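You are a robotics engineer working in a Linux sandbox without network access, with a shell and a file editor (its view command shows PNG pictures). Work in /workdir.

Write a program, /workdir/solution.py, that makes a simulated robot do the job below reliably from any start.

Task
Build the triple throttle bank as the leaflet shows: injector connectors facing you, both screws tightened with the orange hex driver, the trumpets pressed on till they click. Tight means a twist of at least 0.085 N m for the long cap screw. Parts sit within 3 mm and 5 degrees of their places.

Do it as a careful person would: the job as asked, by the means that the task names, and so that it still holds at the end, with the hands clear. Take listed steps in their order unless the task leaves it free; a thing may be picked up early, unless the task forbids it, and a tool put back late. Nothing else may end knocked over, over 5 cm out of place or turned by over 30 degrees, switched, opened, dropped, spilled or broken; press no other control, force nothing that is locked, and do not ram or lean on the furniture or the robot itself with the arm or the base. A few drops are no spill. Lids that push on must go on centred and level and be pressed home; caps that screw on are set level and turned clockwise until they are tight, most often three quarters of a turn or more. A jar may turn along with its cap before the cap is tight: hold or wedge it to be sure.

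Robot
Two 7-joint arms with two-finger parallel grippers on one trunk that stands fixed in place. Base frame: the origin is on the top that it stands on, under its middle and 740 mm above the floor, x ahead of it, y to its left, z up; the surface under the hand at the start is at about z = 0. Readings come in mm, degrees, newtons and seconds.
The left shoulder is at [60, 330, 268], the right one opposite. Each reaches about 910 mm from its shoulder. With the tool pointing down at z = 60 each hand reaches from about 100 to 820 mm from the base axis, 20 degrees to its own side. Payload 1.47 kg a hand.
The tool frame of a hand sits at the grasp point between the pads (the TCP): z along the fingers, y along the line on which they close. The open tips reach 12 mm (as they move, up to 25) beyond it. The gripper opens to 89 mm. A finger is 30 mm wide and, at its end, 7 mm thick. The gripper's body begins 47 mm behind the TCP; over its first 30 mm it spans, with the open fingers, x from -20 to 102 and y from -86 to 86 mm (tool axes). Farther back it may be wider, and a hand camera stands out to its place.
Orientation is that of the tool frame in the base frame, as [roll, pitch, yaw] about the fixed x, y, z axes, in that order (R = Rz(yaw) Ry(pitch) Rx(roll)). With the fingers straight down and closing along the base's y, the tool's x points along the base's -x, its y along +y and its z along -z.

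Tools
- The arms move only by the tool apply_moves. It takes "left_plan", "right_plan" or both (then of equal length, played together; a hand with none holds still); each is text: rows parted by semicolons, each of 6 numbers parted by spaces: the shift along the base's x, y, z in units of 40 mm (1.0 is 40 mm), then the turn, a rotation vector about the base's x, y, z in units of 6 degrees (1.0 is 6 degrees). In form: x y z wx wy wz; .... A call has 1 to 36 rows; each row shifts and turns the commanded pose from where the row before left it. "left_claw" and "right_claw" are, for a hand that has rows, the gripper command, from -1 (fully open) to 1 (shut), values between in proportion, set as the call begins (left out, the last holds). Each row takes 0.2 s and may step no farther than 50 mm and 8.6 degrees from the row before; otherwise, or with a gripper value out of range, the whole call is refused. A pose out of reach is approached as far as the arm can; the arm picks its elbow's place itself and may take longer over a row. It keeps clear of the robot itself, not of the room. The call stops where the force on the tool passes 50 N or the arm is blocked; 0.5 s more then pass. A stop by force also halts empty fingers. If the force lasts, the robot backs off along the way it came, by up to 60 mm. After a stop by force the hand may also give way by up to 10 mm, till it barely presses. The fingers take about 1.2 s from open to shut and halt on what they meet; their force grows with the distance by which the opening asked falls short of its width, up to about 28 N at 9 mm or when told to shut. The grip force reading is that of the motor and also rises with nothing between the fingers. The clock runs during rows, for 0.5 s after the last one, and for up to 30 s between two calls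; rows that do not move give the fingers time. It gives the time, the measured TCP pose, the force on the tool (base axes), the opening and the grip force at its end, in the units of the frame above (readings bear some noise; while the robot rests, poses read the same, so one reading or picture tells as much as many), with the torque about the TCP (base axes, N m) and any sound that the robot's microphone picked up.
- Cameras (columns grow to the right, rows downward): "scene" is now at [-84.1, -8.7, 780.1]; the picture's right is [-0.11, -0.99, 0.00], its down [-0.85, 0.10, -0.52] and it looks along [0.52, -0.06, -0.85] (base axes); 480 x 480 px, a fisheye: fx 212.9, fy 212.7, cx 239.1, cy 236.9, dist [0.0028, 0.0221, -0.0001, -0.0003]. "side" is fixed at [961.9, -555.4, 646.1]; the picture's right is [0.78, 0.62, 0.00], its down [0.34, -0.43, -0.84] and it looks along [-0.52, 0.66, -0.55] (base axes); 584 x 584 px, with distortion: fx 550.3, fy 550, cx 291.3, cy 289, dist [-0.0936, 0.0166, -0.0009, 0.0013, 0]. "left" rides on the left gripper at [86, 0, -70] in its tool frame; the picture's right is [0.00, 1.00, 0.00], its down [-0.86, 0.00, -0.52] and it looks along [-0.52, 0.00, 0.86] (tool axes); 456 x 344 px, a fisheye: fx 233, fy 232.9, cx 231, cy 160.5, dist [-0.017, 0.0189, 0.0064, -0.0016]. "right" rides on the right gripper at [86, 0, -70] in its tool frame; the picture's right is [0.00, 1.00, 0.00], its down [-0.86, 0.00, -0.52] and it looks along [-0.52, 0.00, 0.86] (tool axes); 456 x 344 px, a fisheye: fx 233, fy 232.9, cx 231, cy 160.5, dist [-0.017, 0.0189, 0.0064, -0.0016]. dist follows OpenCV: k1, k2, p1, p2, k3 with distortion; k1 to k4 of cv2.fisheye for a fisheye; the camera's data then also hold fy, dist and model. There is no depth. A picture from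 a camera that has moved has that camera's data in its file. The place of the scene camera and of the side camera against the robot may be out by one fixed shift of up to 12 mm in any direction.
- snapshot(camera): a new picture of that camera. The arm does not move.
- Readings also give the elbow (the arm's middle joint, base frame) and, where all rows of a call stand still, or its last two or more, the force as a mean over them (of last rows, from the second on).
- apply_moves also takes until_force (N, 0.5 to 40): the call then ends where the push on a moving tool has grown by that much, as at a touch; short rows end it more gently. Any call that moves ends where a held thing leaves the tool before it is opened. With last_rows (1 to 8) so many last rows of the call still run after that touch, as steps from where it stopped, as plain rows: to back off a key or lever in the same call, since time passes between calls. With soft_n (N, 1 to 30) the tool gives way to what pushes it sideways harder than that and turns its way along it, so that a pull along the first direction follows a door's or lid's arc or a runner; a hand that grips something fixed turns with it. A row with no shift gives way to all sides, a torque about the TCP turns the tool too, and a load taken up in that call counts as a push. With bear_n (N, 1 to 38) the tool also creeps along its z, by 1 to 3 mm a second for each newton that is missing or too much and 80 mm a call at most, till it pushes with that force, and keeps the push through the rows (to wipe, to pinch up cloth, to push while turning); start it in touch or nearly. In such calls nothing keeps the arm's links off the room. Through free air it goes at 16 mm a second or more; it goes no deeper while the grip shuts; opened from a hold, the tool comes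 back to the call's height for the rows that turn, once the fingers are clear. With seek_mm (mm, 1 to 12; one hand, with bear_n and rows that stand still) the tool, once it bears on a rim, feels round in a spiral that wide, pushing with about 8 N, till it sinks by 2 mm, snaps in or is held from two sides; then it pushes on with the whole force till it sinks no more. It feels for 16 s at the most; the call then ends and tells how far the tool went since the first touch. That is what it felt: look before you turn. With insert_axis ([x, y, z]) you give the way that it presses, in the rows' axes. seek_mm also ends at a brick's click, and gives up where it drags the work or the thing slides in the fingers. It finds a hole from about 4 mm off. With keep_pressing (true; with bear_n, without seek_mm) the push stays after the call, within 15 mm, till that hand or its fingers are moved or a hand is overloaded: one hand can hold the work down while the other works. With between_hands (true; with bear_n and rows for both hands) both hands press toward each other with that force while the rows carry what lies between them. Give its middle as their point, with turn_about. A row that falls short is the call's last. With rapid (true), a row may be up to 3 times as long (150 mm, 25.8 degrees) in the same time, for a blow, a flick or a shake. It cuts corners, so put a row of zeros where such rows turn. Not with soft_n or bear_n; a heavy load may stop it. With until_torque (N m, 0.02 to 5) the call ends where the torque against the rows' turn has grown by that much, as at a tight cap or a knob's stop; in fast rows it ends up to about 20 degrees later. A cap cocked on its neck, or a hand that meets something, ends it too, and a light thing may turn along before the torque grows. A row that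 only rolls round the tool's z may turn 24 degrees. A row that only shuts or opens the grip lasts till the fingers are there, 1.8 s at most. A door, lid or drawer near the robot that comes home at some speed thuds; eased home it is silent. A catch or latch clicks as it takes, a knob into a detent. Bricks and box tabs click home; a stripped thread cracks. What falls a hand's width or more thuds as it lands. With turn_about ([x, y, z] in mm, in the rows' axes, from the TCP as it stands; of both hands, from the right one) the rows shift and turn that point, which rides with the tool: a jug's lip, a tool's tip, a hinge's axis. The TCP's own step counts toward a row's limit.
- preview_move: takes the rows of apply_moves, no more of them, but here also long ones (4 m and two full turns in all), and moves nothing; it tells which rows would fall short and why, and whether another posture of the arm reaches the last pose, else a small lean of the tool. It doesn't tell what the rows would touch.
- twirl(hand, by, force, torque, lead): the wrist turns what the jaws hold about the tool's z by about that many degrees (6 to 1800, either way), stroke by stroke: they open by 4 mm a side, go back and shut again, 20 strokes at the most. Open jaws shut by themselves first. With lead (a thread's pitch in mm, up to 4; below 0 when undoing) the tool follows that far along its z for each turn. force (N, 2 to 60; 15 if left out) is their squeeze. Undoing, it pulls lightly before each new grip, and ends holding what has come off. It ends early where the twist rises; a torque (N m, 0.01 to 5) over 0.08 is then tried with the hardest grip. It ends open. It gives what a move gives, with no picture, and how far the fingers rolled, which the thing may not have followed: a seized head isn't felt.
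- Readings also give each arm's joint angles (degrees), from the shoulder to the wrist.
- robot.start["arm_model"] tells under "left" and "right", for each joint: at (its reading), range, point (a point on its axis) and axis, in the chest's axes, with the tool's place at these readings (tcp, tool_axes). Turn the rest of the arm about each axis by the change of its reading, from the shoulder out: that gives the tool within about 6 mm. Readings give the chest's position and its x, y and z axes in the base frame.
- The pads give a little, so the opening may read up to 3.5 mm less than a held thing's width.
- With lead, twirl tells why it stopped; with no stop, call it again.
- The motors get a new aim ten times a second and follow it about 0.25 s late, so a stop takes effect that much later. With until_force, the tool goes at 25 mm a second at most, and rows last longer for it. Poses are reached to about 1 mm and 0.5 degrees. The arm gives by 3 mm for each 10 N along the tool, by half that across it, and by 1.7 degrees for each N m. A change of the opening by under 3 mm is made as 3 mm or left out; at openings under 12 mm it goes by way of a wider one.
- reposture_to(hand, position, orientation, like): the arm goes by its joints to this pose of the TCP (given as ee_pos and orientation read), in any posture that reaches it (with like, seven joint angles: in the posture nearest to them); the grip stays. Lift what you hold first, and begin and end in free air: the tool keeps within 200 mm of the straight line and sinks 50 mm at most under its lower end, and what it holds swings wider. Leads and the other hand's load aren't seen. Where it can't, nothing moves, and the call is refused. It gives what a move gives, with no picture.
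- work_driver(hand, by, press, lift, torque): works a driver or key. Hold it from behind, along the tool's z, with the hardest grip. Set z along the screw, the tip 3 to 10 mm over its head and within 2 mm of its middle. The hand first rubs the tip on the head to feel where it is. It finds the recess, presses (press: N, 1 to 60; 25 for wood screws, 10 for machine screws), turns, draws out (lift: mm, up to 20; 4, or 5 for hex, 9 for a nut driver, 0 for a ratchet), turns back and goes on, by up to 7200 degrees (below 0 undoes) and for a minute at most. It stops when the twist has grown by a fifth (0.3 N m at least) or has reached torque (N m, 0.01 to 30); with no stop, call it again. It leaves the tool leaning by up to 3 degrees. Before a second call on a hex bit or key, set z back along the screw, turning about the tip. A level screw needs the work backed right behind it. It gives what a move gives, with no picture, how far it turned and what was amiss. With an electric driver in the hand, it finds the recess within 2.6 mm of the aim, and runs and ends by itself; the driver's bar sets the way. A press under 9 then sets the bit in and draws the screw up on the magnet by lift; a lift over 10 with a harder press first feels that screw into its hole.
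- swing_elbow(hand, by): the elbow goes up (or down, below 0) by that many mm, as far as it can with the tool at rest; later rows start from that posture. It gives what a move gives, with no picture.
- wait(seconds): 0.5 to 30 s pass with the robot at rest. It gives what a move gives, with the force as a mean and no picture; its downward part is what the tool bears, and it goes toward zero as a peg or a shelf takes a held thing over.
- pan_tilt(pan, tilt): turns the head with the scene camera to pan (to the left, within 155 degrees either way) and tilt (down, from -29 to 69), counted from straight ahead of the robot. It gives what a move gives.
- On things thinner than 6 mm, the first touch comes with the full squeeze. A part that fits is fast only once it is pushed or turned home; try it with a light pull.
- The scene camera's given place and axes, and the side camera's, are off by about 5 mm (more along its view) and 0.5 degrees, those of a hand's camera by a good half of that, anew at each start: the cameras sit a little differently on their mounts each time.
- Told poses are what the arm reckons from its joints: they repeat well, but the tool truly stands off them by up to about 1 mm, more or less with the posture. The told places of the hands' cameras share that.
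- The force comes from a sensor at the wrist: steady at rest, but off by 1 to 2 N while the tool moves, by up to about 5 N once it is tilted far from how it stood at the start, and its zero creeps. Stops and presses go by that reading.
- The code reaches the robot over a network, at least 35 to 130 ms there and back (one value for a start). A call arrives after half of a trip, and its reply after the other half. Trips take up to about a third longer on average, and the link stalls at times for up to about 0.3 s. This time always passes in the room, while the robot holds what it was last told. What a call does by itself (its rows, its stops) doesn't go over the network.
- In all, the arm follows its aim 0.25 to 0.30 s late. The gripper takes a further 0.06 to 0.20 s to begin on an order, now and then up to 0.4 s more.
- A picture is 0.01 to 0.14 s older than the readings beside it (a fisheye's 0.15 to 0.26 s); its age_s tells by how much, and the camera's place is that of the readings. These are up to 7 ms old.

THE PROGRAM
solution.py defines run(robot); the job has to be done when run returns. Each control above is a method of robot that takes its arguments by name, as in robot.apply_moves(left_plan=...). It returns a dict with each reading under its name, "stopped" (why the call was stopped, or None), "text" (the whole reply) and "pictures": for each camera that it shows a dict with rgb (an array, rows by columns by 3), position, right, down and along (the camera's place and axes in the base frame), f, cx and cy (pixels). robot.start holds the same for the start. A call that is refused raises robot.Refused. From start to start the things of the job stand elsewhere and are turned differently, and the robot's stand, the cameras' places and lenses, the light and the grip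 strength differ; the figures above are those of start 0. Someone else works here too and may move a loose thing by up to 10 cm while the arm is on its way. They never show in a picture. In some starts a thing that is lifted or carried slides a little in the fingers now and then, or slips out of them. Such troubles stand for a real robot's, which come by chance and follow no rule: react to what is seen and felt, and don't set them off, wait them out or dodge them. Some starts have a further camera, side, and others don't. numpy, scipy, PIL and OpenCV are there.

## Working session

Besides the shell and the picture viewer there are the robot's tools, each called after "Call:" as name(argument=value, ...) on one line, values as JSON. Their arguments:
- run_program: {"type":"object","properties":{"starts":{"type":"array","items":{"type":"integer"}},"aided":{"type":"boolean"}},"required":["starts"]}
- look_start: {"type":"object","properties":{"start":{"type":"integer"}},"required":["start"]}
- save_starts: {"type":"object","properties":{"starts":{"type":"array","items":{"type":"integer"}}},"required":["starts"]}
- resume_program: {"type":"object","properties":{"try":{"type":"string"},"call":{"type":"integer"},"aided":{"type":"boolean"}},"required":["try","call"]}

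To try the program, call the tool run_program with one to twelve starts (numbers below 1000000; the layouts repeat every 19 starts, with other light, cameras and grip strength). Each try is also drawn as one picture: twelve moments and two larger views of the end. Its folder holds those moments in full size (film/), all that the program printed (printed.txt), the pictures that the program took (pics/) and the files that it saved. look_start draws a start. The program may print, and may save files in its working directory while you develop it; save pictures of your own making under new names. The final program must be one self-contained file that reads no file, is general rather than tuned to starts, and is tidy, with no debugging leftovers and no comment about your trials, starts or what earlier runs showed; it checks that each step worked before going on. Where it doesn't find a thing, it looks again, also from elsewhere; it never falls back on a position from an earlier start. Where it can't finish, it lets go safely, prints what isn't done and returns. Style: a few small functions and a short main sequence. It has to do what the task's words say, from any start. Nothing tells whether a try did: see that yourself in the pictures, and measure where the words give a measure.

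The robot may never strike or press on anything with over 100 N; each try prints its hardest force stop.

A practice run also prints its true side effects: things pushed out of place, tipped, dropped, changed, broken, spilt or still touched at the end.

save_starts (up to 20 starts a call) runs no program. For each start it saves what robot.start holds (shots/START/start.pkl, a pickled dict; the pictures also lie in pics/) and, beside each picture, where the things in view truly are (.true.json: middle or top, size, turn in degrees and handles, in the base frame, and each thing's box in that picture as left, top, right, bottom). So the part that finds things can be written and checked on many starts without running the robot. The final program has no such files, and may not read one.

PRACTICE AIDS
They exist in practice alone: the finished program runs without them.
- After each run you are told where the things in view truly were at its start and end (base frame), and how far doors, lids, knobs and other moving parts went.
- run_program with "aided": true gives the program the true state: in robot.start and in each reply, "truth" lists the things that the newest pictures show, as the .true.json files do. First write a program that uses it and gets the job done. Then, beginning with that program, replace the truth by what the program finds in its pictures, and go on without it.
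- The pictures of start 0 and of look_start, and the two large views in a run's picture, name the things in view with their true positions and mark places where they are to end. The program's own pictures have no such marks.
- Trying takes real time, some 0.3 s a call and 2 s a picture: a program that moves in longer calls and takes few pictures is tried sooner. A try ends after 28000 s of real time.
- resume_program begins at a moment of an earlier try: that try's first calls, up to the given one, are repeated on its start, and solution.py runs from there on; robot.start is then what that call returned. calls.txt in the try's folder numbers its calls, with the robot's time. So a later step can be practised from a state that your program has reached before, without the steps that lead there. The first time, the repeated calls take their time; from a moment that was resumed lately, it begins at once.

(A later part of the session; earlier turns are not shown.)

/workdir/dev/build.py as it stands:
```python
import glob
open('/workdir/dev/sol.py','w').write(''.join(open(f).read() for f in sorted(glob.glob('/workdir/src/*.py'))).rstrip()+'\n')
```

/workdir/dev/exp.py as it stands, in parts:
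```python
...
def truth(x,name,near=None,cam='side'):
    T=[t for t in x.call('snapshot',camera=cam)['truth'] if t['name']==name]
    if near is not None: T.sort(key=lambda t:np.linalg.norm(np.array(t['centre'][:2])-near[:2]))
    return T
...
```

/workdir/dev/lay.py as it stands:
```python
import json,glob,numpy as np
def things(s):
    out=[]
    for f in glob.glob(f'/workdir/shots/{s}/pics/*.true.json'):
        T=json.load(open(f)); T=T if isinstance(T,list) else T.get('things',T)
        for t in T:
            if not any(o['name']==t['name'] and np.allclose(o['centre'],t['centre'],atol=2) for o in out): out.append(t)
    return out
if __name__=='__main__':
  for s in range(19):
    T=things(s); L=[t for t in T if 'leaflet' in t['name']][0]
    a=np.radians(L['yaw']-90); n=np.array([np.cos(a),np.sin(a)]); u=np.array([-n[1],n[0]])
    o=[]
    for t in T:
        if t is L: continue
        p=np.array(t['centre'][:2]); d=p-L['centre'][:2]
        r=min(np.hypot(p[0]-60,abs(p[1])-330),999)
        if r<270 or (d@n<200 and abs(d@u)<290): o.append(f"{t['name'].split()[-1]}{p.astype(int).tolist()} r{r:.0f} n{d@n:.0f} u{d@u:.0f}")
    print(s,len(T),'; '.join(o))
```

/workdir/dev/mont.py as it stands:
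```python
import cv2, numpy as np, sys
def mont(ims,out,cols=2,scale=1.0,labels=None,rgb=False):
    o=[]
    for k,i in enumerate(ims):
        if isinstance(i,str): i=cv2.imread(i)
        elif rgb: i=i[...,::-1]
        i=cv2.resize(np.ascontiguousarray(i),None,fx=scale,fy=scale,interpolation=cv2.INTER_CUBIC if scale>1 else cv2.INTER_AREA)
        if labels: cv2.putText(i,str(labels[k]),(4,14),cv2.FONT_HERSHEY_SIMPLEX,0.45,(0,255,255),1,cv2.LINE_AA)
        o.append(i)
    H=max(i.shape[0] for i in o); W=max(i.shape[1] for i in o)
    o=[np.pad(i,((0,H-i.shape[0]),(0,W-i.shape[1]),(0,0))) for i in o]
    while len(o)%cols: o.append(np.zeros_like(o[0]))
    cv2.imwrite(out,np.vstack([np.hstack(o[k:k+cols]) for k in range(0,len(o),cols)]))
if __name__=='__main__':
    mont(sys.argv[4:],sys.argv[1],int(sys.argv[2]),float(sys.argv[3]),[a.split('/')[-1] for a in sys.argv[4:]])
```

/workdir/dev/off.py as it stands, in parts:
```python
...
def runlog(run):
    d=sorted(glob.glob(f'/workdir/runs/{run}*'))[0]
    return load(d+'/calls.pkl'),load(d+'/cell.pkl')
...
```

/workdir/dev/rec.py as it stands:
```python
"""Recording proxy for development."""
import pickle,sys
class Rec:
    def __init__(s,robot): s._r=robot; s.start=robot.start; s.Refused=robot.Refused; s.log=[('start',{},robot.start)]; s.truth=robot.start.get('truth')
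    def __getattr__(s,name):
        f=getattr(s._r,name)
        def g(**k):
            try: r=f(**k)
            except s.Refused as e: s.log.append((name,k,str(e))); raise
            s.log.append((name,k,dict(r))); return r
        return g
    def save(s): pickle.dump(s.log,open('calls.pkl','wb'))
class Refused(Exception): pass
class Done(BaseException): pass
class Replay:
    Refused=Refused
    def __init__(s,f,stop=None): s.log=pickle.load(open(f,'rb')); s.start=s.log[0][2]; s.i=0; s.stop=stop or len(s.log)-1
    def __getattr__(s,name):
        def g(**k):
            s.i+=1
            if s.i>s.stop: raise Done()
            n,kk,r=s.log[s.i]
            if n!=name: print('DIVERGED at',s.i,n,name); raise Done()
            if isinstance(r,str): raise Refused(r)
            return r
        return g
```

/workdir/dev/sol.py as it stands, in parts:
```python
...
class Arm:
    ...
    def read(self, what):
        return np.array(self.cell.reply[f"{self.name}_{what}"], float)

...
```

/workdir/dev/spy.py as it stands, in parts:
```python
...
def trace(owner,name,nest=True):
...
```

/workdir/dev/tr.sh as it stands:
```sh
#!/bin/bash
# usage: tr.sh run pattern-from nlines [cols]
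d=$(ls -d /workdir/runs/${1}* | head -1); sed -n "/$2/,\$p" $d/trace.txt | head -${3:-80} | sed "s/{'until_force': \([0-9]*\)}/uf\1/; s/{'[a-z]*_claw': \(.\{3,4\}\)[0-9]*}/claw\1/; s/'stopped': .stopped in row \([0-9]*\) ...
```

Call:
run_program(starts=[1,8,9,11], aided=true)

```text
start 1: the program ran to its end; ended at 278 s after 228 calls; force stops 0; side effects: none; picture: runs/034_start1/film.png
truly, at the start (base frame, mm): seat seal middle [559.0, -392.0, 6.0], turned -163.0 degrees; rail injector middle [199.0, -340.0, 34.0], turned -175.0 degrees; seat seal middle [447.0, -214.0, 6.0], turned -64.0 degrees; rail injector middle [353.0, -325.0, 34.0], turned 162.0 degrees; seat seal middle [554.0, -96.0, 6.0], turned -162.0 degrees; rail injector middle [529.0, -513.0, 34.0], turned 79.0 degrees; rail spacer middle [588.0, -13.0, 15.0], turned 142.0 degrees; rail spacer middle [437.0, -439.0, 15.0], turned 24.0 degrees; fuel rail middle [497.0, 147.0, 16.0], turned 176.0 degrees; long cap screw middle [490.0, 203.0, 30.0], turned 90.0 degrees; long cap screw middle [490.0, 247.0, 30.0], turned 90.0 degrees; intake trumpet middle [333.0, -104.0, 23.0], turned 3.0 degrees; intake trumpet middle [405.0, 250.0, 23.0], turned -159.0 degrees; intake trumpet middle [241.0, 312.0, 23.0], turned 142.0 degrees; large hex driver middle [570.0, 325.0, 80.0], turned 90.0 degrees; triple bank leaflet middle [162.0, -16.0, 133.0], turned 89.0 degrees
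truly, at the end (base frame, mm): seat seal middle [559.0, -392.0, 6.0], turned -163.0 degrees; rail injector middle [199.0, -340.0, 34.0], turned -175.0 degrees; seat seal middle [580.0, -256.0, 6.0], turned -91.0 degrees; rail injector middle [353.0, -325.0, 34.0], turned 162.0 degrees; seat seal middle [556.0, -96.0, 6.0], turned -134.0 degrees; rail injector middle [529.0, -513.0, 34.0], turned 79.0 degrees; rail spacer middle [588.0, -13.0, 15.0], turned 142.0 degrees; rail spacer middle [437.0, -439.0, 15.0], turned 24.0 degrees; fuel rail middle [497.0, 147.0, 16.0], turned 176.0 degrees; long cap screw middle [490.0, 203.0, 30.0], turned 90.0 degrees; long cap screw middle [490.0, 247.0, 30.0], turned 90.0 degrees; intake trumpet middle [333.0, -104.0, 23.0], turned 3.0 degrees; intake trumpet middle [405.0, 250.0, 23.0], turned -159.0 degrees; intake trumpet middle [241.0, 312.0, 23.0], turned 142.0 degrees; large hex driver middle [570.0, 325.0, 80.0], turned 90.0 degrees
Trouble: the seal slipped out of the fingers.
Trouble: there is no room to mount the seal.
Trouble: there is no room to mount the seal.
Trouble: there is no room to mount the seal.
Trouble: there is no room to mount the seal.
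Trouble: there is no room to mount the seal.
Not done: the seals, the injectors, the spacers, the rail, putting the screws in, tightening the screws, putting the driver back, setting the connectors straight, the trumpets

start 8: the program ran to its end; ended at 702 s after 592 calls; force stops 0; side effects: none; picture: runs/034_start8/film.png
truly, at the start (base frame, mm): seat seal middle [600.0, -117.0, 6.0], turned -31.0 degrees; rail injector middle [468.0, -214.0, 34.0], turned -9.0 degrees; seat seal middle [332.0, -153.0, 6.0], turned 15.0 degrees; rail injector middle [524.0, -292.0, 34.0], turned 92.0 degrees; seat seal middle [538.0, -72.0, 6.0], turned -99.0 degrees; rail injector middle [601.0, -179.0, 34.0], turned -108.0 degrees; rail spacer middle [587.0, -322.0, 15.0], turned 154.0 degrees; rail spacer middle [511.0, -185.0, 15.0], turned 2.0 degrees; fuel rail middle [532.0, 108.0, 16.0], turned 81.0 degrees; long cap screw middle [490.0, 303.0, 30.0], turned 90.0 degrees; long cap screw middle [490.0, 347.0, 30.0], turned 90.0 degrees; intake trumpet middle [566.0, 286.0, 23.0], turned -76.0 degrees; intake trumpet middle [273.0, 294.0, 23.0], turned 13.0 degrees; intake trumpet middle [432.0, 419.0, 23.0], turned 160.0 degrees; triple bank leaflet middle [180.0, 32.0, 133.0], turned 90.0 degrees; large hex driver middle [570.0, 425.0, 80.0], turned 90.0 degrees
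truly, at the end (base frame, mm): seat seal middle [450.0, -5.0, 51.0], turned -16.0 degrees; rail injector middle [457.0, -5.0, 69.0], turned 90.0 degrees; seat seal middle [450.0, 155.0, 51.0], turned 31.0 degrees; rail injector middle [457.0, 155.0, 69.0], turned 90.0 degrees; seat seal middle [450.0, 75.0, 51.0], turned -133.0 degrees; rail injector middle [457.0, 75.0, 69.0], turned 90.0 degrees; rail spacer middle [475.0, 35.0, 75.0], turned 153.0 degrees; rail spacer middle [475.0, 115.0, 75.0], turned -12.0 degrees; fuel rail middle [532.0, 108.0, 16.0], turned 81.0 degrees; long cap screw middle [490.0, 303.0, 30.0], turned 90.0 degrees; long cap screw middle [490.0, 347.0, 30.0], turned 90.0 degrees; intake trumpet middle [566.0, 286.0, 23.0], turned -76.0 degrees; intake trumpet middle [273.0, 294.0, 23.0], turned 13.0 degrees; intake trumpet middle [432.0, 419.0, 23.0], turned 160.0 degrees; large hex driver middle [570.0, 425.0, 80.0], turned 90.0 degrees
Trouble: there is no room to mount the seal.
Trouble: there is no room to mount the seal.
Trouble: there is no room to mount the seal.
Trouble: there is no room to mount the seal.
Trouble: there is no room to mount the seal.
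Trouble: there is no room to mount the seal.
Trouble: the rail at [518.  99.] cannot be reached.
Trouble: the rail at [518.  99.] cannot be reached.
Trouble: the rail at [518.  99.] cannot be reached.
Trouble: the rail at [518.  99.] cannot be reached.
Trouble: the rail at [518.  99.] cannot be reached.
Trouble: the rail at [518.  99.] cannot be reached.
Not done: the rail, putting the screws in, tightening the screws, putting the driver back, setting the connectors straight, the trumpets

start 9: the program ran to its end; ended at 1766 s after 1071 calls; force stops 0; side effects: none; picture: runs/034_start9/film.png
truly, at the start (base frame, mm): seat seal middle [460.0, -194.0, 6.0], turned 111.0 degrees; rail injector middle [322.0, -237.0, 34.0], turned -50.0 degrees; seat seal middle [508.0, -331.0, 6.0], turned -29.0 degrees; rail injector middle [544.0, -273.0, 34.0], turned 84.0 degrees; seat seal middle [513.0, -160.0, 6.0], turned -80.0 degrees; rail injector middle [626.0, -271.0, 34.0], turned -139.0 degrees; rail spacer middle [509.0, -204.0, 15.0], turned 58.0 degrees; rail spacer middle [598.0, -404.0, 15.0], turned -120.0 degrees; fuel rail middle [545.0, 32.0, 16.0], turned -109.0 degrees; long cap screw middle [490.0, 203.0, 30.0], turned 90.0 degrees; long cap screw middle [490.0, 247.0, 30.0], turned 90.0 degrees; intake trumpet middle [404.0, 218.0, 23.0], turned -141.0 degrees; intake trumpet middle [311.0, 331.0, 23.0], turned -160.0 degrees; intake trumpet middle [569.0, 213.0, 23.0], turned -38.0 degrees; large hex driver middle [570.0, 325.0, 80.0], turned 90.0 degrees; triple bank leaflet middle [180.0, -61.0, 133.0], turned 90.0 degrees
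truly, at the end (base frame, mm): seat seal middle [450.0, -25.0, 51.0], turned 19.0 degrees; rail injector middle [457.0, 55.0, 69.0], turned 91.0 degrees; seat seal middle [450.0, 55.0, 51.0], turned -45.0 degrees; rail injector middle [458.0, -105.0, 69.0], turned 91.0 degrees; seat seal middle [450.0, -105.0, 51.0], turned -92.0 degrees; rail injector middle [457.0, -25.0, 69.0], turned 91.0 degrees; rail spacer middle [475.0, 15.0, 75.0], turned 42.0 degrees; rail spacer middle [475.0, -65.0, 75.0], turned -117.0 degrees; fuel rail middle [462.0, -13.0, 106.0], turned 90.0 degrees; long cap screw middle [475.0, -65.0, 76.0], turned 72.0 degrees; long cap screw middle [475.0, 15.0, 76.0], turned 75.0 degrees; intake trumpet middle [400.0, -105.0, 98.0], turned -126.0 degrees; intake trumpet middle [400.0, -25.0, 98.0], turned -161.0 degrees; intake trumpet middle [400.0, 55.0, 98.0], turned -21.0 degrees; large hex driver middle [568.0, 325.0, 80.0], turned 91.0 degrees
Trouble: the injector does not go in.
Trouble: the screw is not tight.
Trouble: the trumpet slipped out of the fingers.

start 11: the program ran to its end; ended at 1973 s after 1129 calls; force stops 0; side effects: none; picture: runs/034_start11/film.png
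truly, at the start (base frame, mm): seat seal middle [543.0, -281.0, 6.0], turned 144.0 degrees; rail injector middle [457.0, -340.0, 34.0], turned -39.0 degrees; seat seal middle [581.0, -478.0, 6.0], turned 27.0 degrees; rail injector middle [475.0, -256.0, 34.0], turned -20.0 degrees; seat seal middle [437.0, -558.0, 6.0], turned 130.0 degrees; rail injector middle [614.0, -195.0, 34.0], turned 144.0 degrees; rail spacer middle [368.0, -242.0, 15.0], turned 84.0 degrees; rail spacer middle [238.0, -402.0, 15.0], turned -13.0 degrees; fuel rail middle [537.0, -88.0, 16.0], turned 85.0 degrees; long cap screw middle [490.0, 153.0, 30.0], turned 90.0 degrees; long cap screw middle [490.0, 197.0, 30.0], turned 90.0 degrees; intake trumpet middle [571.0, 103.0, 23.0], turned 135.0 degrees; intake trumpet middle [495.0, 309.0, 23.0], turned 28.0 degrees; intake trumpet middle [283.0, 325.0, 23.0], turned 103.0 degrees; triple bank leaflet middle [211.0, 10.0, 133.0], turned 104.0 degrees; large hex driver middle [570.0, 275.0, 80.0], turned 90.0 degrees
truly, at the end (base frame, mm): seat seal middle [450.0, -75.0, 51.0], turned 143.0 degrees; rail injector middle [457.0, 5.0, 69.0], turned 89.0 degrees; seat seal middle [450.0, -155.0, 51.0], turned 45.0 degrees; rail injector middle [457.0, -75.0, 69.0], turned 89.0 degrees; seat seal middle [450.0, 5.0, 51.0], turned 144.0 degrees; rail injector middle [457.0, -155.0, 69.0], turned 90.0 degrees; rail spacer middle [475.0, -115.0, 75.0], turned 68.0 degrees; rail spacer middle [475.0, -35.0, 75.0], turned 2.0 degrees; fuel rail middle [462.0, -63.0, 106.0], turned 90.0 degrees; long cap screw middle [475.0, -35.0, 76.0], turned 84.0 degrees; long cap screw middle [475.0, -115.0, 76.0], turned 87.0 degrees; intake trumpet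 middle [400.0, -75.0, 98.0], turned 150.0 degrees; intake trumpet middle [400.0, -155.0, 98.0], turned 14.0 degrees; intake trumpet middle [400.0, 5.0, 98.0], turned 89.0 degrees; large hex driver middle [568.0, 275.0, 80.0], turned 89.0 degrees
Trouble: there is no room to mount the seal.
Trouble: the screw is not tight.
Trouble: the screw is not tight.
Trouble: the screw is not tight.
```

```bash
cd /workdir; for s in 1 8 9 11; do echo == $s; grep -n "PRINT\|left the tool\|SPIKE\|passed its limit" runs/034_start$s/trace.txt | cut -c1-150 | head -12; done; dev/tr.sh 034_start9 '> press_seal' 24
```

```text
== 1
83:    #83 98s apply r [554.4 -95.6 107.4 h14.8] F [ 0.1 -0.2  0.1] w 20.0  {'stopped': 'stopped in row 5 (right hand): the held thing left the tool; 
93:PRINT Trouble: the seal slipped out of the fingers.
127:PRINT Trouble: there is no room to mount the seal.
176:PRINT Trouble: there is no room to mount the seal.
217:PRINT Trouble: there is no room to mount the seal.
257:PRINT Trouble: there is no room to mount the seal.
266:    #198 239s apply r [579.4 -254.8 88.1 h0.0] F [ 0.3 -0.3  0.3] w 20.5 {'until_force': 5} {'stopped': 'stopped in row 5 (right hand): the held t
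299:PRINT Trouble: there is no room to mount the seal.
300:PRINT Not done: the seals, the injectors, the spacers, the rail, putting the screws in, tightening the screws, putting the driver back, setting th
== 8
81:PRINT Trouble: there is no room to mount the seal.
128:PRINT Trouble: there is no room to mount the seal.
332:PRINT Trouble: there is no room to mount the seal.
378:PRINT Trouble: there is no room to mount the seal.
419:PRINT Trouble: there is no room to mount the seal.
464:PRINT Trouble: there is no room to mount the seal.
843:PRINT Trouble: the rail at [518.  99.] cannot be reached.
849:PRINT Trouble: the rail at [518.  99.] cannot be reached.
855:PRINT Trouble: the rail at [518.  99.] cannot be reached.
861:PRINT Trouble: the rail at [518.  99.] cannot be reached.
867:PRINT Trouble: the rail at [518.  99.] cannot be reached.
873:PRINT Trouble: the rail at [518.  99.] cannot be reached.
== 9
155:    #133 159s apply r [461.2 -201.0 27.8 h90.1] F [-0.1 -0.2  0. ] w 23.3 {'right_claw': 0.5393258426966292} {'stopped': 'stopped in row 1 (right 
236:    #192 228s apply r [508.6 -331.8 27.9 h14.9 t0.3] F [-0.1  0.  -0.2] w 24.5 {'right_claw': 0.5393258426966292} {'stopped': 'stopped in row 1 (r
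559:PRINT Trouble: the injector does not go in.
984:PRINT Trouble: the screw is not tight.
1177:    #892 1547s apply l [569.1 211.5 127.7 h-15.2 t0.3] F [-0.7  0.1  0.6] w 27.6  {'stopped': 'stopped in row 5 (left hand): the held thing left 
1189:PRINT Trouble: the trumpet slipped out of the fingers.
== 11
234:PRINT Trouble: there is no room to mount the seal.
884:PRINT Trouble: the screw is not tight.
996:PRINT Trouble: the screw is not tight.
1141:PRINT Trouble: the screw is not tight.
> press_seal  (0 -80)
#93 114s r [457.9 -107.5 114.9 h-15.5] F [ 0.1  0.  -0.2] w 31.2 claw0.30 
#94 115s repos r [450.6 -106.4 128.0 h0.0] F [0.1 0.1 0. ] w 31.2  
#96 look TRUE seal [451.0, -105.0, 54.0] y-92.0 t1
= fit_body () [450.9 -25.8 0.0 h-0.1] -> ([450.8 -25.6 0.0 h-0.1] 0.85)
#97 118s r [450.9 -106.1 98.4 h-0.1] F [-0.1 -0.1  0. ] w 31.2 uf8 
#98 119s r [450.8 -105.1 98.4 h-0.1] F [0.1 0.  0. ] w 31.2 uf8 
#99 120s r [450.8 -105.2 98.3 h-0.1] F [ 0.1 -0.1  0.1] w 31.2 uf8 
#100 121s r [450.9 -106.1 77.9 h-0.1] F [ 0.  -0.2  0. ] w 31.2 uf8 
#101 122s r [450.7 -106.1 77.9 h-0.1] F [ 0.  -0.1 -0.1] w 31.2 uf8 
#102 123s r [450.6 -105.1 78.1 h-0.1] F [ 0.  -0.2 -0.2] w 31.2 uf8 
#103 124s r [450.7 -105.3 78.0 h-0.1] F [ 0.  -0.1 -0.2] w 31.2 uf8 
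#104 125s r [450.7 -105.4 78.2 h-0.1] F [-0.2 -0.6  0.6] w 14.9 claw1.0 
#105 126s r [450.7 -105.4 78.2 h-0.1] F [ 0.1 -0.4  0.1] w 14.9 uf3 {TOUCH r3}
#106 130s r [450.3 -105.4 75.5 h0.0 t0.6] F [0.6 0.  0.2] w 14.9 uf26 {TOUCH r18}
#107 131s r [450.4 -105.5 75.5 h0.0 t0.5] F [2.5 1.9 0.1] w 14.9  
#108 132s r [449.3 -105.4 75.4 h0.0] F [-0.1 -0.2 -0.1] w 30.7 claw0.30 
#109 134s r [449.9 -105.8 115.0 h0.0] F [-0.1 -0.1 -0.2] w 30.7  
> seen_at right seal [0.0 -80.0 45.0 h0.0]
#111 look TRUE seal [450.0, -105.0, 51.0] y-92.0 t1
= fit_body () [450.9 -25.8 0.0 h-0.1] -> ([450.7 -25.3 0.0 h-0.1] 0.81)
= fit_part () seal[450.6 -105.3 45.0 h-0.1] s1.00 -> seal[449.8 -105.4 43.5 h-0.1] s1.00
< seen_at [-0.7 -0.1 -1.5 h-0.0]
> fetch  seal
```

```bash
cd /workdir && cat > dev/slips.py <<'E'
"""Lists slides and drops per run from the HELD lines and the truth."""
import sys,re,glob
for d in sorted(sum([glob.glob(f'/workdir/runs/{a}*') for a in sys.argv[1:]],[])):
    out=[];n=0;L=open(d+'/trace.txt').read().split('\n')
    for i,l in enumerate(L):
        m=re.search(r'#(\d+) HELD (\w+) err\(tool\) \[(.*?)\] tilt (\d+) dyaw (\S*) w (\S+)',l)
        if m:
            n+=1; e=[float(x) for x in m[3].split()]
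            if max(map(abs,e))>2.4 or int(m[4])>(3 if m[2]=='driver' else 1):
                s=L[i+1].strip()
                out.append(f'   #{m[1]} {m[2]} err {e} tilt {m[4]} w{m[6]} | {s[:50]}')
    print(d.split('/')[-1],n,'holds'); print('\n'.join(out))
E
python3 dev/slips.py 024 026 034
```

```text
024_start0 13 holds

024_start1 4 holds
   #222 injector err [-3.2, -0.3, 5.8] tilt 5 w12.1 | = fit_part () injector[450.2 -105.2 67.8 h-0.1] s0
024_start10 5 holds

024_start3 2 holds

026_start0 16 holds
   #482 screw err [2.5, -1.0, 0.5] tilt 1 w9.7 | SLIDE [ 0.4 -0.3  0.3] tilt 0.5 s0.90
026_start1 5 holds
   #85 seal err [103.7, -10.5, 66.6] tilt 0 w21.1 | ! check_hold the seal slipped out of the fingers
   #151 seal err [-0.6, 79.7, 21.3] tilt 0 w20.9 | ! check_hold the seal slipped out of the fingers
   #186 seal err [-0.0, 80.2, 22.1] tilt 0 w20.9 | ! check_hold the seal slipped out of the fingers
026_start10 23 holds

026_start3 17 holds

034_start1 6 holds
   #88 seal err [105.6, -9.3, 67.5] tilt 0 w20.0 | ! check_hold the seal slipped out of the fingers
034_start11 31 holds

034_start8 14 holds

034_start9 24 holds
   #202 seal err [-0.8, -0.3, 2.6] tilt 0 w21.6 | SLIDE [-0.3  0.2  2.6] tilt 0.0 s0.85
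   #453 injector err [-7.2, -0.6, 2.3] tilt 15 w11.5 | SLIDE [-18.2  -0.2   5.1] tilt -17.2 s0.69
   #754 driver err [-0.8, -0.6, 11.1] tilt 1 w26.9 | SLIDE [-0.4 -0.  12.5] tilt 0.3 s0.85
   #899 trumpet err [1.8, -323.2, 102.7] tilt 0 w0.0 | ! check_hold the trumpet slipped out of the finger
```

```bash
cd /workdir && sed -n 155p runs/034_start9/trace.txt | cut -c100-400; python3 - <<'E'
import sys; sys.path.insert(0,'/workdir/dev')
from off import *
for run in ('034_start8','034_start9','034_start11'):
  L,c=runlog(run); print(run)
  def seal(i):
    n,k,r=L[i]; h='right' if 'right_plan' in k else 'left'; p=np.array(r[h+'_ee_pos'])
    T=[t for t in r.get('truth') or [] if 'seal' in t['name'] and norm(t['centre'][:2]-p[:2])<12 and t['centre'][2]>40]
    return f"z{p[2]} F{r[h+'_contact_force'][2]} {T and (T[0]['foot_top_z'],T[0]['tilt'])}"
  for i,(n,k,r) in enumerate(L):
    if n=='apply_moves' and k.get('until_force')==26: print(' ',i,seal(i-1),'->',seal(i),(r['stopped'] or '')[:18],'->',seal(i+3))
  print([(t['foot_top_z'],t['tilt']) for t in [r for n,k,r in L if n=='snapshot'][-1]['truth'] if 'seal' in t['name']])
E
sed -n '/> fetch  rail/,$p' runs/034_start8/trace.txt | head -8
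```

```text
26966292} {'stopped': 'stopped in row 1 (right hand): the held thing left the tool; the commanded pose is now the measured one'}
034_start8
  166 z78.3 F0.4 ([47.0, 60.0], 2) -> z77.0 F1.8 ([45.0, 60.0], 5) stopped in row 17  -> z117.3 F0.0 ([45.0, 60.0], 5)
  222 z77.7 F0.4 ([46.0, 58.0], 2) -> z76.9 F0.8 ([45.0, 57.0], 0) stopped in row 20  -> z116.7 F-0.2 ([45.0, 57.0], 1)
  394 z77.9 F0.5 ([46.0, 58.0], 1) -> z77.0 F1.3 ([45.0, 57.0], 1) stopped in row 20  -> z117.8 F-0.4 ([45.0, 57.0], 1)
[([45.0, 57.0], 1), ([45.0, 57.0], 0), ([45.0, 57.0], 1)]
034_start9
  106 z78.2 F0.1 ([47.0, 60.0], 1) -> z75.5 F0.2 ([45.0, 57.0], 1) stopped in row 18  -> z115.0 F-0.2 ([45.0, 57.0], 1)
  163 z79.3 F-0.1 ([47.0, 60.0], 1) -> z76.7 F-0.2 ([45.0, 57.0], 1) stopped in row 20  -> z116.6 F0.0 ([45.0, 57.0], 0)
  221 z78.5 F-0.4 ([48.0, 60.0], 0) -> z75.6 F-0.4 ([45.0, 57.0], 0) stopped in row 20  -> z115.8 F-0.4 ([45.0, 57.0], 0)
[([45.0, 57.0], 0), ([45.0, 57.0], 0), ([45.0, 57.0], 0)]
034_start11
  104 z78.6 F0.0 ([47.0, 59.0], 1) -> z76.6 F1.1 ([45.0, 57.0], 0) stopped in row 17  -> z117.6 F-0.1 ([45.0, 57.0], 1)
  152 z77.9 F0.3 ([48.0, 60.0], 1) -> z75.0 F0.9 ([45.0, 57.0], 0) stopped in row 18  -> z116.2 F-0.2 ([45.0, 57.0], 0)
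  240 z78.0 F0.5 ([48.0, 60.0], 0) -> z74.9 F0.5 ([45.0, 57.0], 0) stopped in row 19  -> z115.0 F-0.2 ([45.0, 57.0], 0)
[([45.0, 57.0], 1), ([45.0, 57.0], 1), ([45.0, 57.0], 0)]
> fetch  rail
  #592 702s repos r [420.3 -469.7 320.3 h0.0] F [-0.4  0.1  0.1] w 24.0  
  > sight left rail[518.1 98.7 0.0 h-9.0] s0.62
    ! sight the rail at [518.  99.] cannot be reached
  ! fetch the rail at [518.  99.] cannot be reached
PRINT Trouble: the rail at [518.  99.] cannot be reached.
> recover 
> fetch  rail
```

```bash
cd /workdir && for s in 9 11; do echo == $s; sed -n '/> fetch  driver/,/> face_connector/p' runs/034_start$s/trace.txt | grep "HELD\|SLIDE\|work_\|< offer\|PRINT\|< twist" | sed 's/^ *//; s/{.by.: 3600[^}]*}//; s/= fit_body () .* -> /body /' | cut -c1-200; done; dev/tr.sh 034_start9 '#453 ' 14; dev/tr.sh 034_start9 '> press_trumpet' 22
```

```text
== 9
#736 HELD driver err(tool) [ 0.1 -0.4 -0.9] tilt 0 dyaw -30 w 26.9
#740 HELD driver err(tool) [ 0.3 -0.2 -0.6] tilt 0 dyaw -30 w 26.9
SLIDE [-0.7  0.  -0.5] tilt -0.4 s1.00
< offer [475.0 -65.0 221.4 h0.1]
#742 928s work_ l [473.5 -63.5 226.6 h164.0 t0.4] F [-0.7 -0.5 -0.5] w 26.9  {'turned': 504.0}
#744 986s work_ l [474.1 -63.9 227.1 h160.6 t0.7] F [-0.5 -0.4  0. ] w 26.9  {'turned': 696.0}
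#746 1047s work_ l [472.0 -64.3 227.7 h144.5 t1.1] F [-0.4 -0.6  0. ] w 26.9  {'turned': 111.0}
#748 1095s work_ l [474.6 -65.0 221.7 h-122.6 t2.0] F [ 0.5 -0.7  1.4] w 26.9  {'stopped': 'the twist has grown', 'turned': 156.0}
PRINT Trouble: the screw is not tight.
#754 HELD driver err(tool) [-0.8 -0.6 11.1] tilt 1 dyaw -29 w 26.9
SLIDE [-0.4 -0.  12.5] tilt 0.3 s0.85
#780 HELD driver err(tool) [-0.3 -0.4 -0.4] tilt 0 dyaw -30 w 26.9
#784 HELD driver err(tool) [ 0.2  0.3 -0. ] tilt 0 dyaw -30 w 26.9
SLIDE [ 0.2  0.1 -0. ] tilt 0.1 s1.00
< offer [475.1 -65.2 221.7 h-0.3]
#788 1167s work_ l [474.4 -64.4 212.6 h-15.7 t0.4] F [-0.7 -0.6  0.8] w 26.9  {'stopped': 'the twist has grown', 'turned': 4.0}
< twist 0.35
#799 HELD driver err(tool) [ 0.4 -0.3 -0.1] tilt 0 dyaw -30 w 26.9
SLIDE [-1.3  0.1 -0.1] tilt -0.8 s1.00
< offer [475.3 14.7 221.7 h-0.4]
#802 1244s work_ l [474.0 15.9 222.4 h175.1 t0.3] F [-0.7 -0.5 -0.2] w 26.9  {'turned': 381.0}
#804 1297s work_ l [473.0 15.8 222.7 h-172.0 t0.7] F [-0.6 -0.4 -0.3] w 26.9  {'turned': 689.0}
#806 1346s work_ l [473.0 16.4 221.7 h176.1 t0.7] F [-0.9 -0.3 -0.3] w 26.9  {'turned': 381.0}
#808 1418s work_ l [473.7 15.1 218.2 h170.2 t0.8] F [-0.7  0.  -0.2] w 26.9  {'turned': 191.0}
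#810 1444s work_ l [474.7 14.8 211.9 h-132.8 t1.0] F [-0.6 -0.5  0.7] w 26.9  {'stopped': 'the twist has grown', 'turned': 113.0}
< twist 0.21
#821 HELD driver err(tool) [-1.  -0.5 -0.9] tilt 2 dyaw -30 w 26.9
SLIDE [-3.9  0.1 -0.9] tilt -2.4 s1.00
== 11
#625 HELD driver err(tool) [ 1.5 -0.1 -0.6] tilt 0 dyaw -90 w 26.9
#629 HELD driver err(tool) [ 1.2 -0.8  0.1] tilt 0 dyaw -90 w 26.9
SLIDE [-3.2 -0.   1.3] tilt -2.0 s1.00
< offer [474.3 -115.3 222.3 h0.2 t1.9]
#633 838s work_ l [469.9 -115.5 221.2 h-91.7 t1.5] F [-0.4  0.6  0.6] w 26.9  {'stopped': 'the bit has found no recess', 'turned': 21.0}
PRINT Trouble: the screw is not tight.
#638 HELD driver err(tool) [ 2.  -0.5 -1.4] tilt 2 dyaw -90 w 26.9
SLIDE [-1.4  0.  -0.5] tilt -0.8 s1.00
#719 HELD driver err(tool) [ 1.5 -0.3 -0.9] tilt 0 dyaw -89 w 26.9
#723 HELD driver err(tool) [ 0.6 -0.4 -0.6] tilt 0 dyaw -89 w 26.9
SLIDE [-3.4 -0.1  0.7] tilt -2.1 s1.00
< offer [473.4 -115.3 222.1 h1.0 t2.1]
#726 1017s work_ l [475.8 -115.6 221.6 h-86.5 t2.6] F [ 0.2 -0.1  0.4] w 26.9  {'stopped': 'the bit has found no recess', 'turned': 0.0}
PRINT Trouble: the screw is not tight.
#731 HELD driver err(tool) [ 1.8 -0.1 -0.8] tilt 2 dyaw -89 w 26.9
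SLIDE [ 0.7 -0.2 -0.8] tilt 0.4 s1.00
#818 HELD driver err(tool) [ 1.5 -0.8 -0.7] tilt 1 dyaw -30 w 26.9
#822 HELD driver err(tool) [ 1.5 -0.7 -0.7] tilt 1 dyaw -30 w 26.9
SLIDE [-1.1 -0.3 -0.2] tilt -0.7 s1.00
< offer [473.5 -114.6 221.0 h-0.0]
#824 1196s work_ l [473.4 -113.6 221.3 h165.0 t1.3] F [ 0.5  0.5 -0.5] w 26.9  {'turned': 604.0}
#826 1258s work_ l [473.7 -113.7 218.5 h158.4 t1.1] F [ 0.5  0.5 -0.8] w 26.9  {'turned': 655.0}
#828 1317s work_ l [474.3 -114.0 216.6 h155.8 t0.6] F [ 0.6  0.5 -0.8] w 26.9  {'turned': 594.0}
#830 1334s work_ l [473.5 -114.2 210.7 h-0.1 t0.7] F [ 0.4  0.6 -0.5] w 26.9  {'stopped': 'the twist has grown', 'turned': 35.0}
< twist 0.20
#841 HELD driver err(tool) [ 0.1 -1.  -2.2] tilt 0 dyaw -30 w 26.9
SLIDE [-3.5 -0.3 -0.8] tilt -2.1 s1.00
< offer [473.0 -35.0 220.2 h-0.1 t1.9]
#845 1411s work_ l [475.5 -34.8 220.1 h-62.2 t1.5] F [0.5 0.7 0.6] w 26.9  {'stopped': 'the bit has found no recess', 'turned': 0.0}
PRINT Trouble: the screw is not tight.
#850 HELD driver err(tool) [ 1.7  0.  -1.2] tilt 2 dyaw -30 w 26.9
SLIDE [-1.1 -0.1  0.1] tilt -0.7 s1.00
#873 HELD driver err(tool) [ 1.6 -0.8 -0.9] tilt 1 dyaw -90 w 26.9
#877 HELD driver err(tool) [ 1.  -0.3 -0.9] tilt 2 dyaw -90 w 26.9
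SLIDE [ 0.2 -0.2  0.4] tilt 0.1 s1.00
< offer [473.4 -34.8 222.7 h-0.1]
#879 1515s work_ l [472.5 -33.2 226.1 h163.9 t2.2] F [ 0.2  0.9 -0.3] w 26.9  {'turned': 554.0}
#881 1578s work_ l [472.3 -34.0 223.8 h145.5 t1.8] F [ 0.5  0.9 -0.4] w 26.9  {'turned': 624.0}
#883 1641s work_ l [471.7 -34.0 219.2 h140.1 t2.0] F [ 0.9  0.2 -0.5] w 26.9  {'turned': 462.0}
#885 1666s work_ l [473.1 -34.8 213.1 h177.3 t1.5] F [0.4 0.2 0.6] w 26.9  {'stopped': 'the twist has grown', 'turned': 99.0}
< twist 0.19
#896 HELD driver err(tool) [ 0.6 -0.4 -1.4] tilt 0 dyaw -90 w 26.9
SLIDE [-2.8 -0.1 -0.3] tilt -1.7 s1.00
#453 HELD injector err(tool) [-7.2 -0.6  2.3] tilt 15 dyaw -13 w 11.5
SLIDE [-18.2  -0.2   5.1] tilt -17.2 s0.69
< check_hold 
#454 532s r [504.9 -559.4 96.3 h92.5 t13.4] F [ 0.  -1.1 -1. ] w 11.5 uf5 
#455 536s r [504.8 -559.1 80.4 h92.5 t13.4] F [-0.1 -0.7  1.2] w 11.5 uf4 
> let_go right 85
#456 537s r [504.7 -558.8 79.7 h92.5 t13.4] F [ 0.1 -1.2 -0.5] w 20.4 claw0.52 
#457 540s r [504.3 -559.5 164.4 h92.5 t13.4] F [-0.1 -1.1 -0.9] w 20.4  
< let_go injector[504.8 -554.3 -2.9 h0.0] s1.00
> fetch  injector
> sight right injector[505.0 -555.0 0.0 h-0.0] s1.00
#458 543s repos r [505.1 -555.1 222.5 h-15.0] F [ 0.  -0.6 -0.9] w 20.4  
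#460 look TRUE injector [511.0, -554.0, 34.0] y78.0 t0
= fit_part () injector[507.4 -554.2 0.0 h-9.0] s0.31 -> injector[504.3 -552.1 0.0 h-11.9] s0.88
> press_trumpet  (-50 -80)
#931 1596s l [400.9 -104.9 163.4 h-0.5] F [-0.4 -0.5  0.3] w 37.2 claw0.16 
#932 1596s repos l [399.9 -104.9 200.2 h-0.5] F [-0.5 -0.3  0.6] w 37.2  
#934 look TRUE trumpet [400.0, -105.0, 99.0] y-126.0 t0
= fit_body () [450.1 -25.6 -0.0 h-0.2] -> ([450.3 -25.2 -0.0 h-0.2] 0.85)
#935 1600s l [400.4 -104.8 170.4 h0.0] F [-0.3 -0.4  0.3] w 36.7 uf8 
#936 1600s l [399.2 -105.2 170.2 h0.0] F [-0.4 -0.4  0.4] w 37.2 uf8 
#937 1601s l [400.4 -104.6 170.4 h0.0] F [-0.2 -0.3  0.4] w 37.2 uf8 
#938 1602s l [400.3 -104.7 170.4 h0.0] F [-0.3 -0.4  0.6] w 37.2 uf8 
#939 1603s l [399.0 -105.9 170.2 h0.0] F [-0.2 -0.4  0.4] w 37.2 uf8 
#940 1605s l [400.7 -104.3 149.2 h0.0] F [-0.4 -0.1  0.4] w 36.7 uf8 
#941 1606s l [400.4 -104.5 150.6 h0.0] F [-0.4 -0.3  0.4] w 37.2 uf8 
#942 1606s l [399.5 -105.7 149.5 h0.0] F [-0.4 -0.3  0.5] w 37.2 uf8 
#943 1607s l [400.2 -105.7 150.5 h0.0] F [-0.3 -0.3  0.5] w 37.2 uf8 
#944 1608s l [400.5 -104.4 150.4 h0.0] F [-0.2 -0.3  0.4] w 37.2 uf8 
#945 1610s l [400.5 -104.9 147.1 h0.0] F [-0.4 -0.4  1.1] w 37.2 uf3 {TOUCH r7}
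#946 1614s l [400.3 -104.3 145.8 h0.1] F [ 0.1 -0.1  1. ] w 40.3 uf22 {TOUCH r16, 'heard': 'snap'}
#947 1615s l [400.0 -104.7 146.2 h0.1] F [-0.3 -0.4  0.6] w 37.7  
#948 1616s l [399.9 -104.8 176.3 h0.1] F [-0.3 -0.3  0.4] w 37.7  
> seen_at left trumpet [-50.0 -80.0 75.0 h0.0]
#950 look TRUE trumpet [400.0, -105.0, 98.0] y-126.0 t0
= fit_body () [450.1 -25.6 -0.0 h-0.2] -> ([449.9 -25.0 -0.0 h-0.2] 0.87)
```

```bash
cd /workdir && wc -l src/*.py && cat src/a_*.py src/b_*.py
```

```text
   77 src/a_geometry.py
   92 src/b_things.py
  190 src/c_vision.py
   79 src/d_search.py
  214 src/e_arm.py
  202 src/f_cell.py
  175 src/g_handling.py
  209 src/h_steps.py
 1238 total
"""Builds the triple throttle bank: seals, injectors, spacers, rail, screws, trumpets.

Poses are 4 x 4 matrices in the base frame; lengths are in mm, angles in degrees.
"""
from collections import namedtuple
from copy import copy
from itertools import product

import cv2
import numpy as np
from numpy.linalg import inv, norm
from scipy.spatial.transform import Rotation


class Trouble(Exception):
    """A step that did not work."""


# ---------------------------------------------------------------- geometry

def pose(x=0, y=0, z=0, rx=0, ry=0, rz=0):
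    """A shift and a turn (as a rotation vector)."""
    T = np.eye(4)
    T[:3, :3] = cv2.Rodrigues(np.radians([float(rx), ry, rz]))[0]
    T[:3, 3] = x, y, z
    return T


def apply(T, points):
    return np.asarray(points, float) @ T[:3, :3].T + T[:3, 3]


def place(T):
    return T[:3, 3]


def heading(T):
    return np.degrees(np.arctan2(T[1, 0], T[0, 0]))


def slant(T):
    """How far a pose's z axis is from upright, either way up."""
    return np.degrees(np.arccos(min(1, abs(T[2, 2]))))


def turn_between(a, b):
    """The rotation vector, in base axes, that turns pose a into pose b."""
    return Rotation.from_matrix(b[:3, :3] @ a[:3, :3].T).as_rotvec(degrees=True)


def wrap(angle):
    return (angle + 180) % 360 - 180


def highest(scored):
    return max(scored, key=lambda entry: entry[0])


def circle(r, z, x=0, y=0, n=24):
    a = np.arange(n) * 2 * np.pi / n
    return np.c_[x + r * np.cos(a), y + r * np.sin(a), np.full(n, z)]


def tube(r, z0, z1, x=0, y=0, n=24):
    return np.vstack([circle(r, z0, x, y, n), circle(r, z1, x, y, n)])


def block(xs, ys, zs):
    return np.array(list(product(xs, ys, zs)), float)


def rim(r, z, x=0, y=0, bright_inside=True):
    """A round edge as pairs of points, with its brighter side to the left."""
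    points = circle(r, z, x, y, int(12 + 1.5 * r))[::1 if bright_inside else -1]
    return np.stack([points, np.roll(points, -1, 0)], 1)


# ---------------------------------------------------------------- the things

BENCH_RGB = np.array([54, 82, 100])
# The mix of R, G, B that brings a colour out, and its bounds in (log R/G, log B/G).
COLOURS = {
    "red": ((1, -1, 0), (0.4, -0.5), (9, 0.7)),
    "green": ((-0.4, 1, -0.6), (-9, -9), (-0.5, -0.25)),
    "brass": ((0.5, 0.5, -1), (-0.3, -9), (0.6, -0.3)),
    "blue": ((0, -1.2, 1), (-9, 0.42), (0.2, 9)),
    "orange": ((1, 0, -1), (0.3, -9), (9, -0.25)),
    "grey": ((0.33, 0.33, 0.33), (-0.16, -0.16), (0.16, 0.16)),
    "bench": (None, (-0.6, 0.03), (-0.2, 0.33)),
}

ANY_YAW = range(-180, 180, 15)
Part = namedtuple("Part", "kind pose score", defaults=[1])
# The finger tips' height on a part, its width, the opening asked, and the turns and shifts to choose from.
Grip = namedtuple("Grip", "tips width squeeze yaws shifts", defaults=(0, ANY_YAW, (0, -7, 7)))


class Kind:
    """A part's looks, as it stands upright, and how it is held.

    solids are the convex pieces in its colour; front and back are those in other colours that show
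    before and behind them; marks are the edges on its faces; sunk is how deep it stands in a holder.
    """

    def __init__(self, name, colour, grip, solids, front=(), back=(), marks=(), headings=1, sunk=0):
        self.name, self.colour, self.grip, self.marks, self.round = name, colour, grip, marks, headings == 1
        self.solids, self.front, self.pieces, self.sunk = solids, front, [*solids, *front, *back], sunk
        self.rests = [pose(z=4 if sunk else 0, rz=a) for a in np.arange(headings) * 360 / headings]
        self.corners = np.vstack(self.pieces)
        self.height = self.corners[:, 2].max()
        self.tall = self.height > np.ptp(self.corners[:, :2])

    def edges(self, view, T):
        return np.vstack([view.outline(self.solids, T, self.front), *self.marks])

    def sure_edges(self, view, T):
        """The edges that show whatever stands behind the part."""
        return np.vstack(self.marks) if self.colour in ("brass", "grey") else self.edges(view, T)


SEAL = Kind("seal", "red", Grip(2.5, 22, 20.5), [tube(12.5, 0, 12)])
CONNECTOR = pose(z=35.15, ry=-22)
INJECTOR = Kind("injector", "green", Grip(55, 12, yaws=range(-90, 91, 15)),
                [tube(9.85, 22.7, 50.5), apply(CONNECTOR, block((4, 23.5), (-5.9, 5.9), (-4.25, 4.25)))],
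                [tube(5.8, 49.5, 68), apply(CONNECTOR, block((23.5, 23.6), (-4.5, 4.5), (-5.5, 2.75)))],
                [tube(8, 0, 20)], headings=18)
SPACER = Kind("spacer", "brass", Grip(14, 14.6), [tube(7.3, 0, 30)],
              marks=[rim(7.4, 29.7), rim(3.3, 29.7, bright_inside=False)])
RAIL = Kind("rail", "red", Grip(17, 18, 0, (-90, 90), range(-40, 41, 10)),
            [block((-8.4, 8.4), (y, y + 17), (15, 31.5)) for y in range(-102, 102, 17)]
            + [np.vstack([tube(8.7, 0, 5, 25, y), block([0], (y - 8.7, y + 8.7), (0, 5))]) for y in (-40, 40)], (),
            [tube(11, 0, 14, 0, y) for y in (-80, 0, 80)] + [tube(6, 17, 29, 0, y) for y in (-106, 112, 124)],
            [rim(3.6, 4.5, 25, y, False) for y in (-40, 40)], headings=48)
SCREW = Kind("screw", "grey", Grip(42, 10, shifts=[-6]), [tube(3, 0, 28)], (), [tube(3, 28, 45), tube(5, 45, 51)],
             [rim(2.9, 50.5, bright_inside=False)], sunk=26)
DRIVER = Kind("driver", "orange", Grip(89, 27, 0, range(-120, 181, 60), [0]),
              [np.vstack([circle(r, z, n=6) for r, z in ((8.2, 73), (15.5, 87), (15.5, 145.5), (13.5, 151))])],
              (), [tube(3, 0, 73)], [rim(8.7, 151.6, bright_inside=False)], headings=9, sunk=50)
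TRUMPET = Kind("trumpet", "blue", Grip(28, 53.6, shifts=[0]),
               [tube(24.2, 0, 13), tube(20, 13, 43), tube(26.8, 43.3, 46)])

SEATS = [(0, y) for y in (-80, 0, 80)]
POSTS = [(25, y) for y in (-40, 40)]
BORES = [(-50, y) for y in (-80, 0, 80)]
BODY_EDGES = np.vstack(
    [rim(16.6, 49, *at) for at in SEATS] + [rim(8.1, 44, *at, False) for at in SEATS]
    + [rim(11.6, 66, *at) for at in POSTS] + [rim(2.85, 59, *at, False) for at in POSTS]
    + [rim(20.55, 83.5, *at) for at in BORES] + [rim(16.7, 83.5, *at, False) for at in BORES])


def reach_of_tips(width):
    """How far the finger tips stand beyond the TCP at an opening."""
    return np.sqrt(55 ** 2 - (width / 2 - 8.9) ** 2) - 30


def finger_boxes(width):
    """The fingers and their links, in tool axes."""
    tip = reach_of_tips(width)
    return [((-x, x), sorted([side * width / 2, side * (width / 2 + thick)]), (-85, tip - short))
            for x, thick, short in ((15, 8, 0), (15, 14, 14), (15, 32, 48), (9, 56 - 0.11 * width, 60))
            for side in (-1, 1)]


def hand_boxes(width):
    """The fingers, the gripper's body and the camera, in tool axes."""
    return finger_boxes(width) + [((-30, 30), (-53, 53), (-90, -47)), ((-38, 38), (-53, 53), (-160, -90)),
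                                  ((-63, 0), (-20, 20), (-140, -83)), ((0, 104), (-18, 18), (-150, -68))]
```

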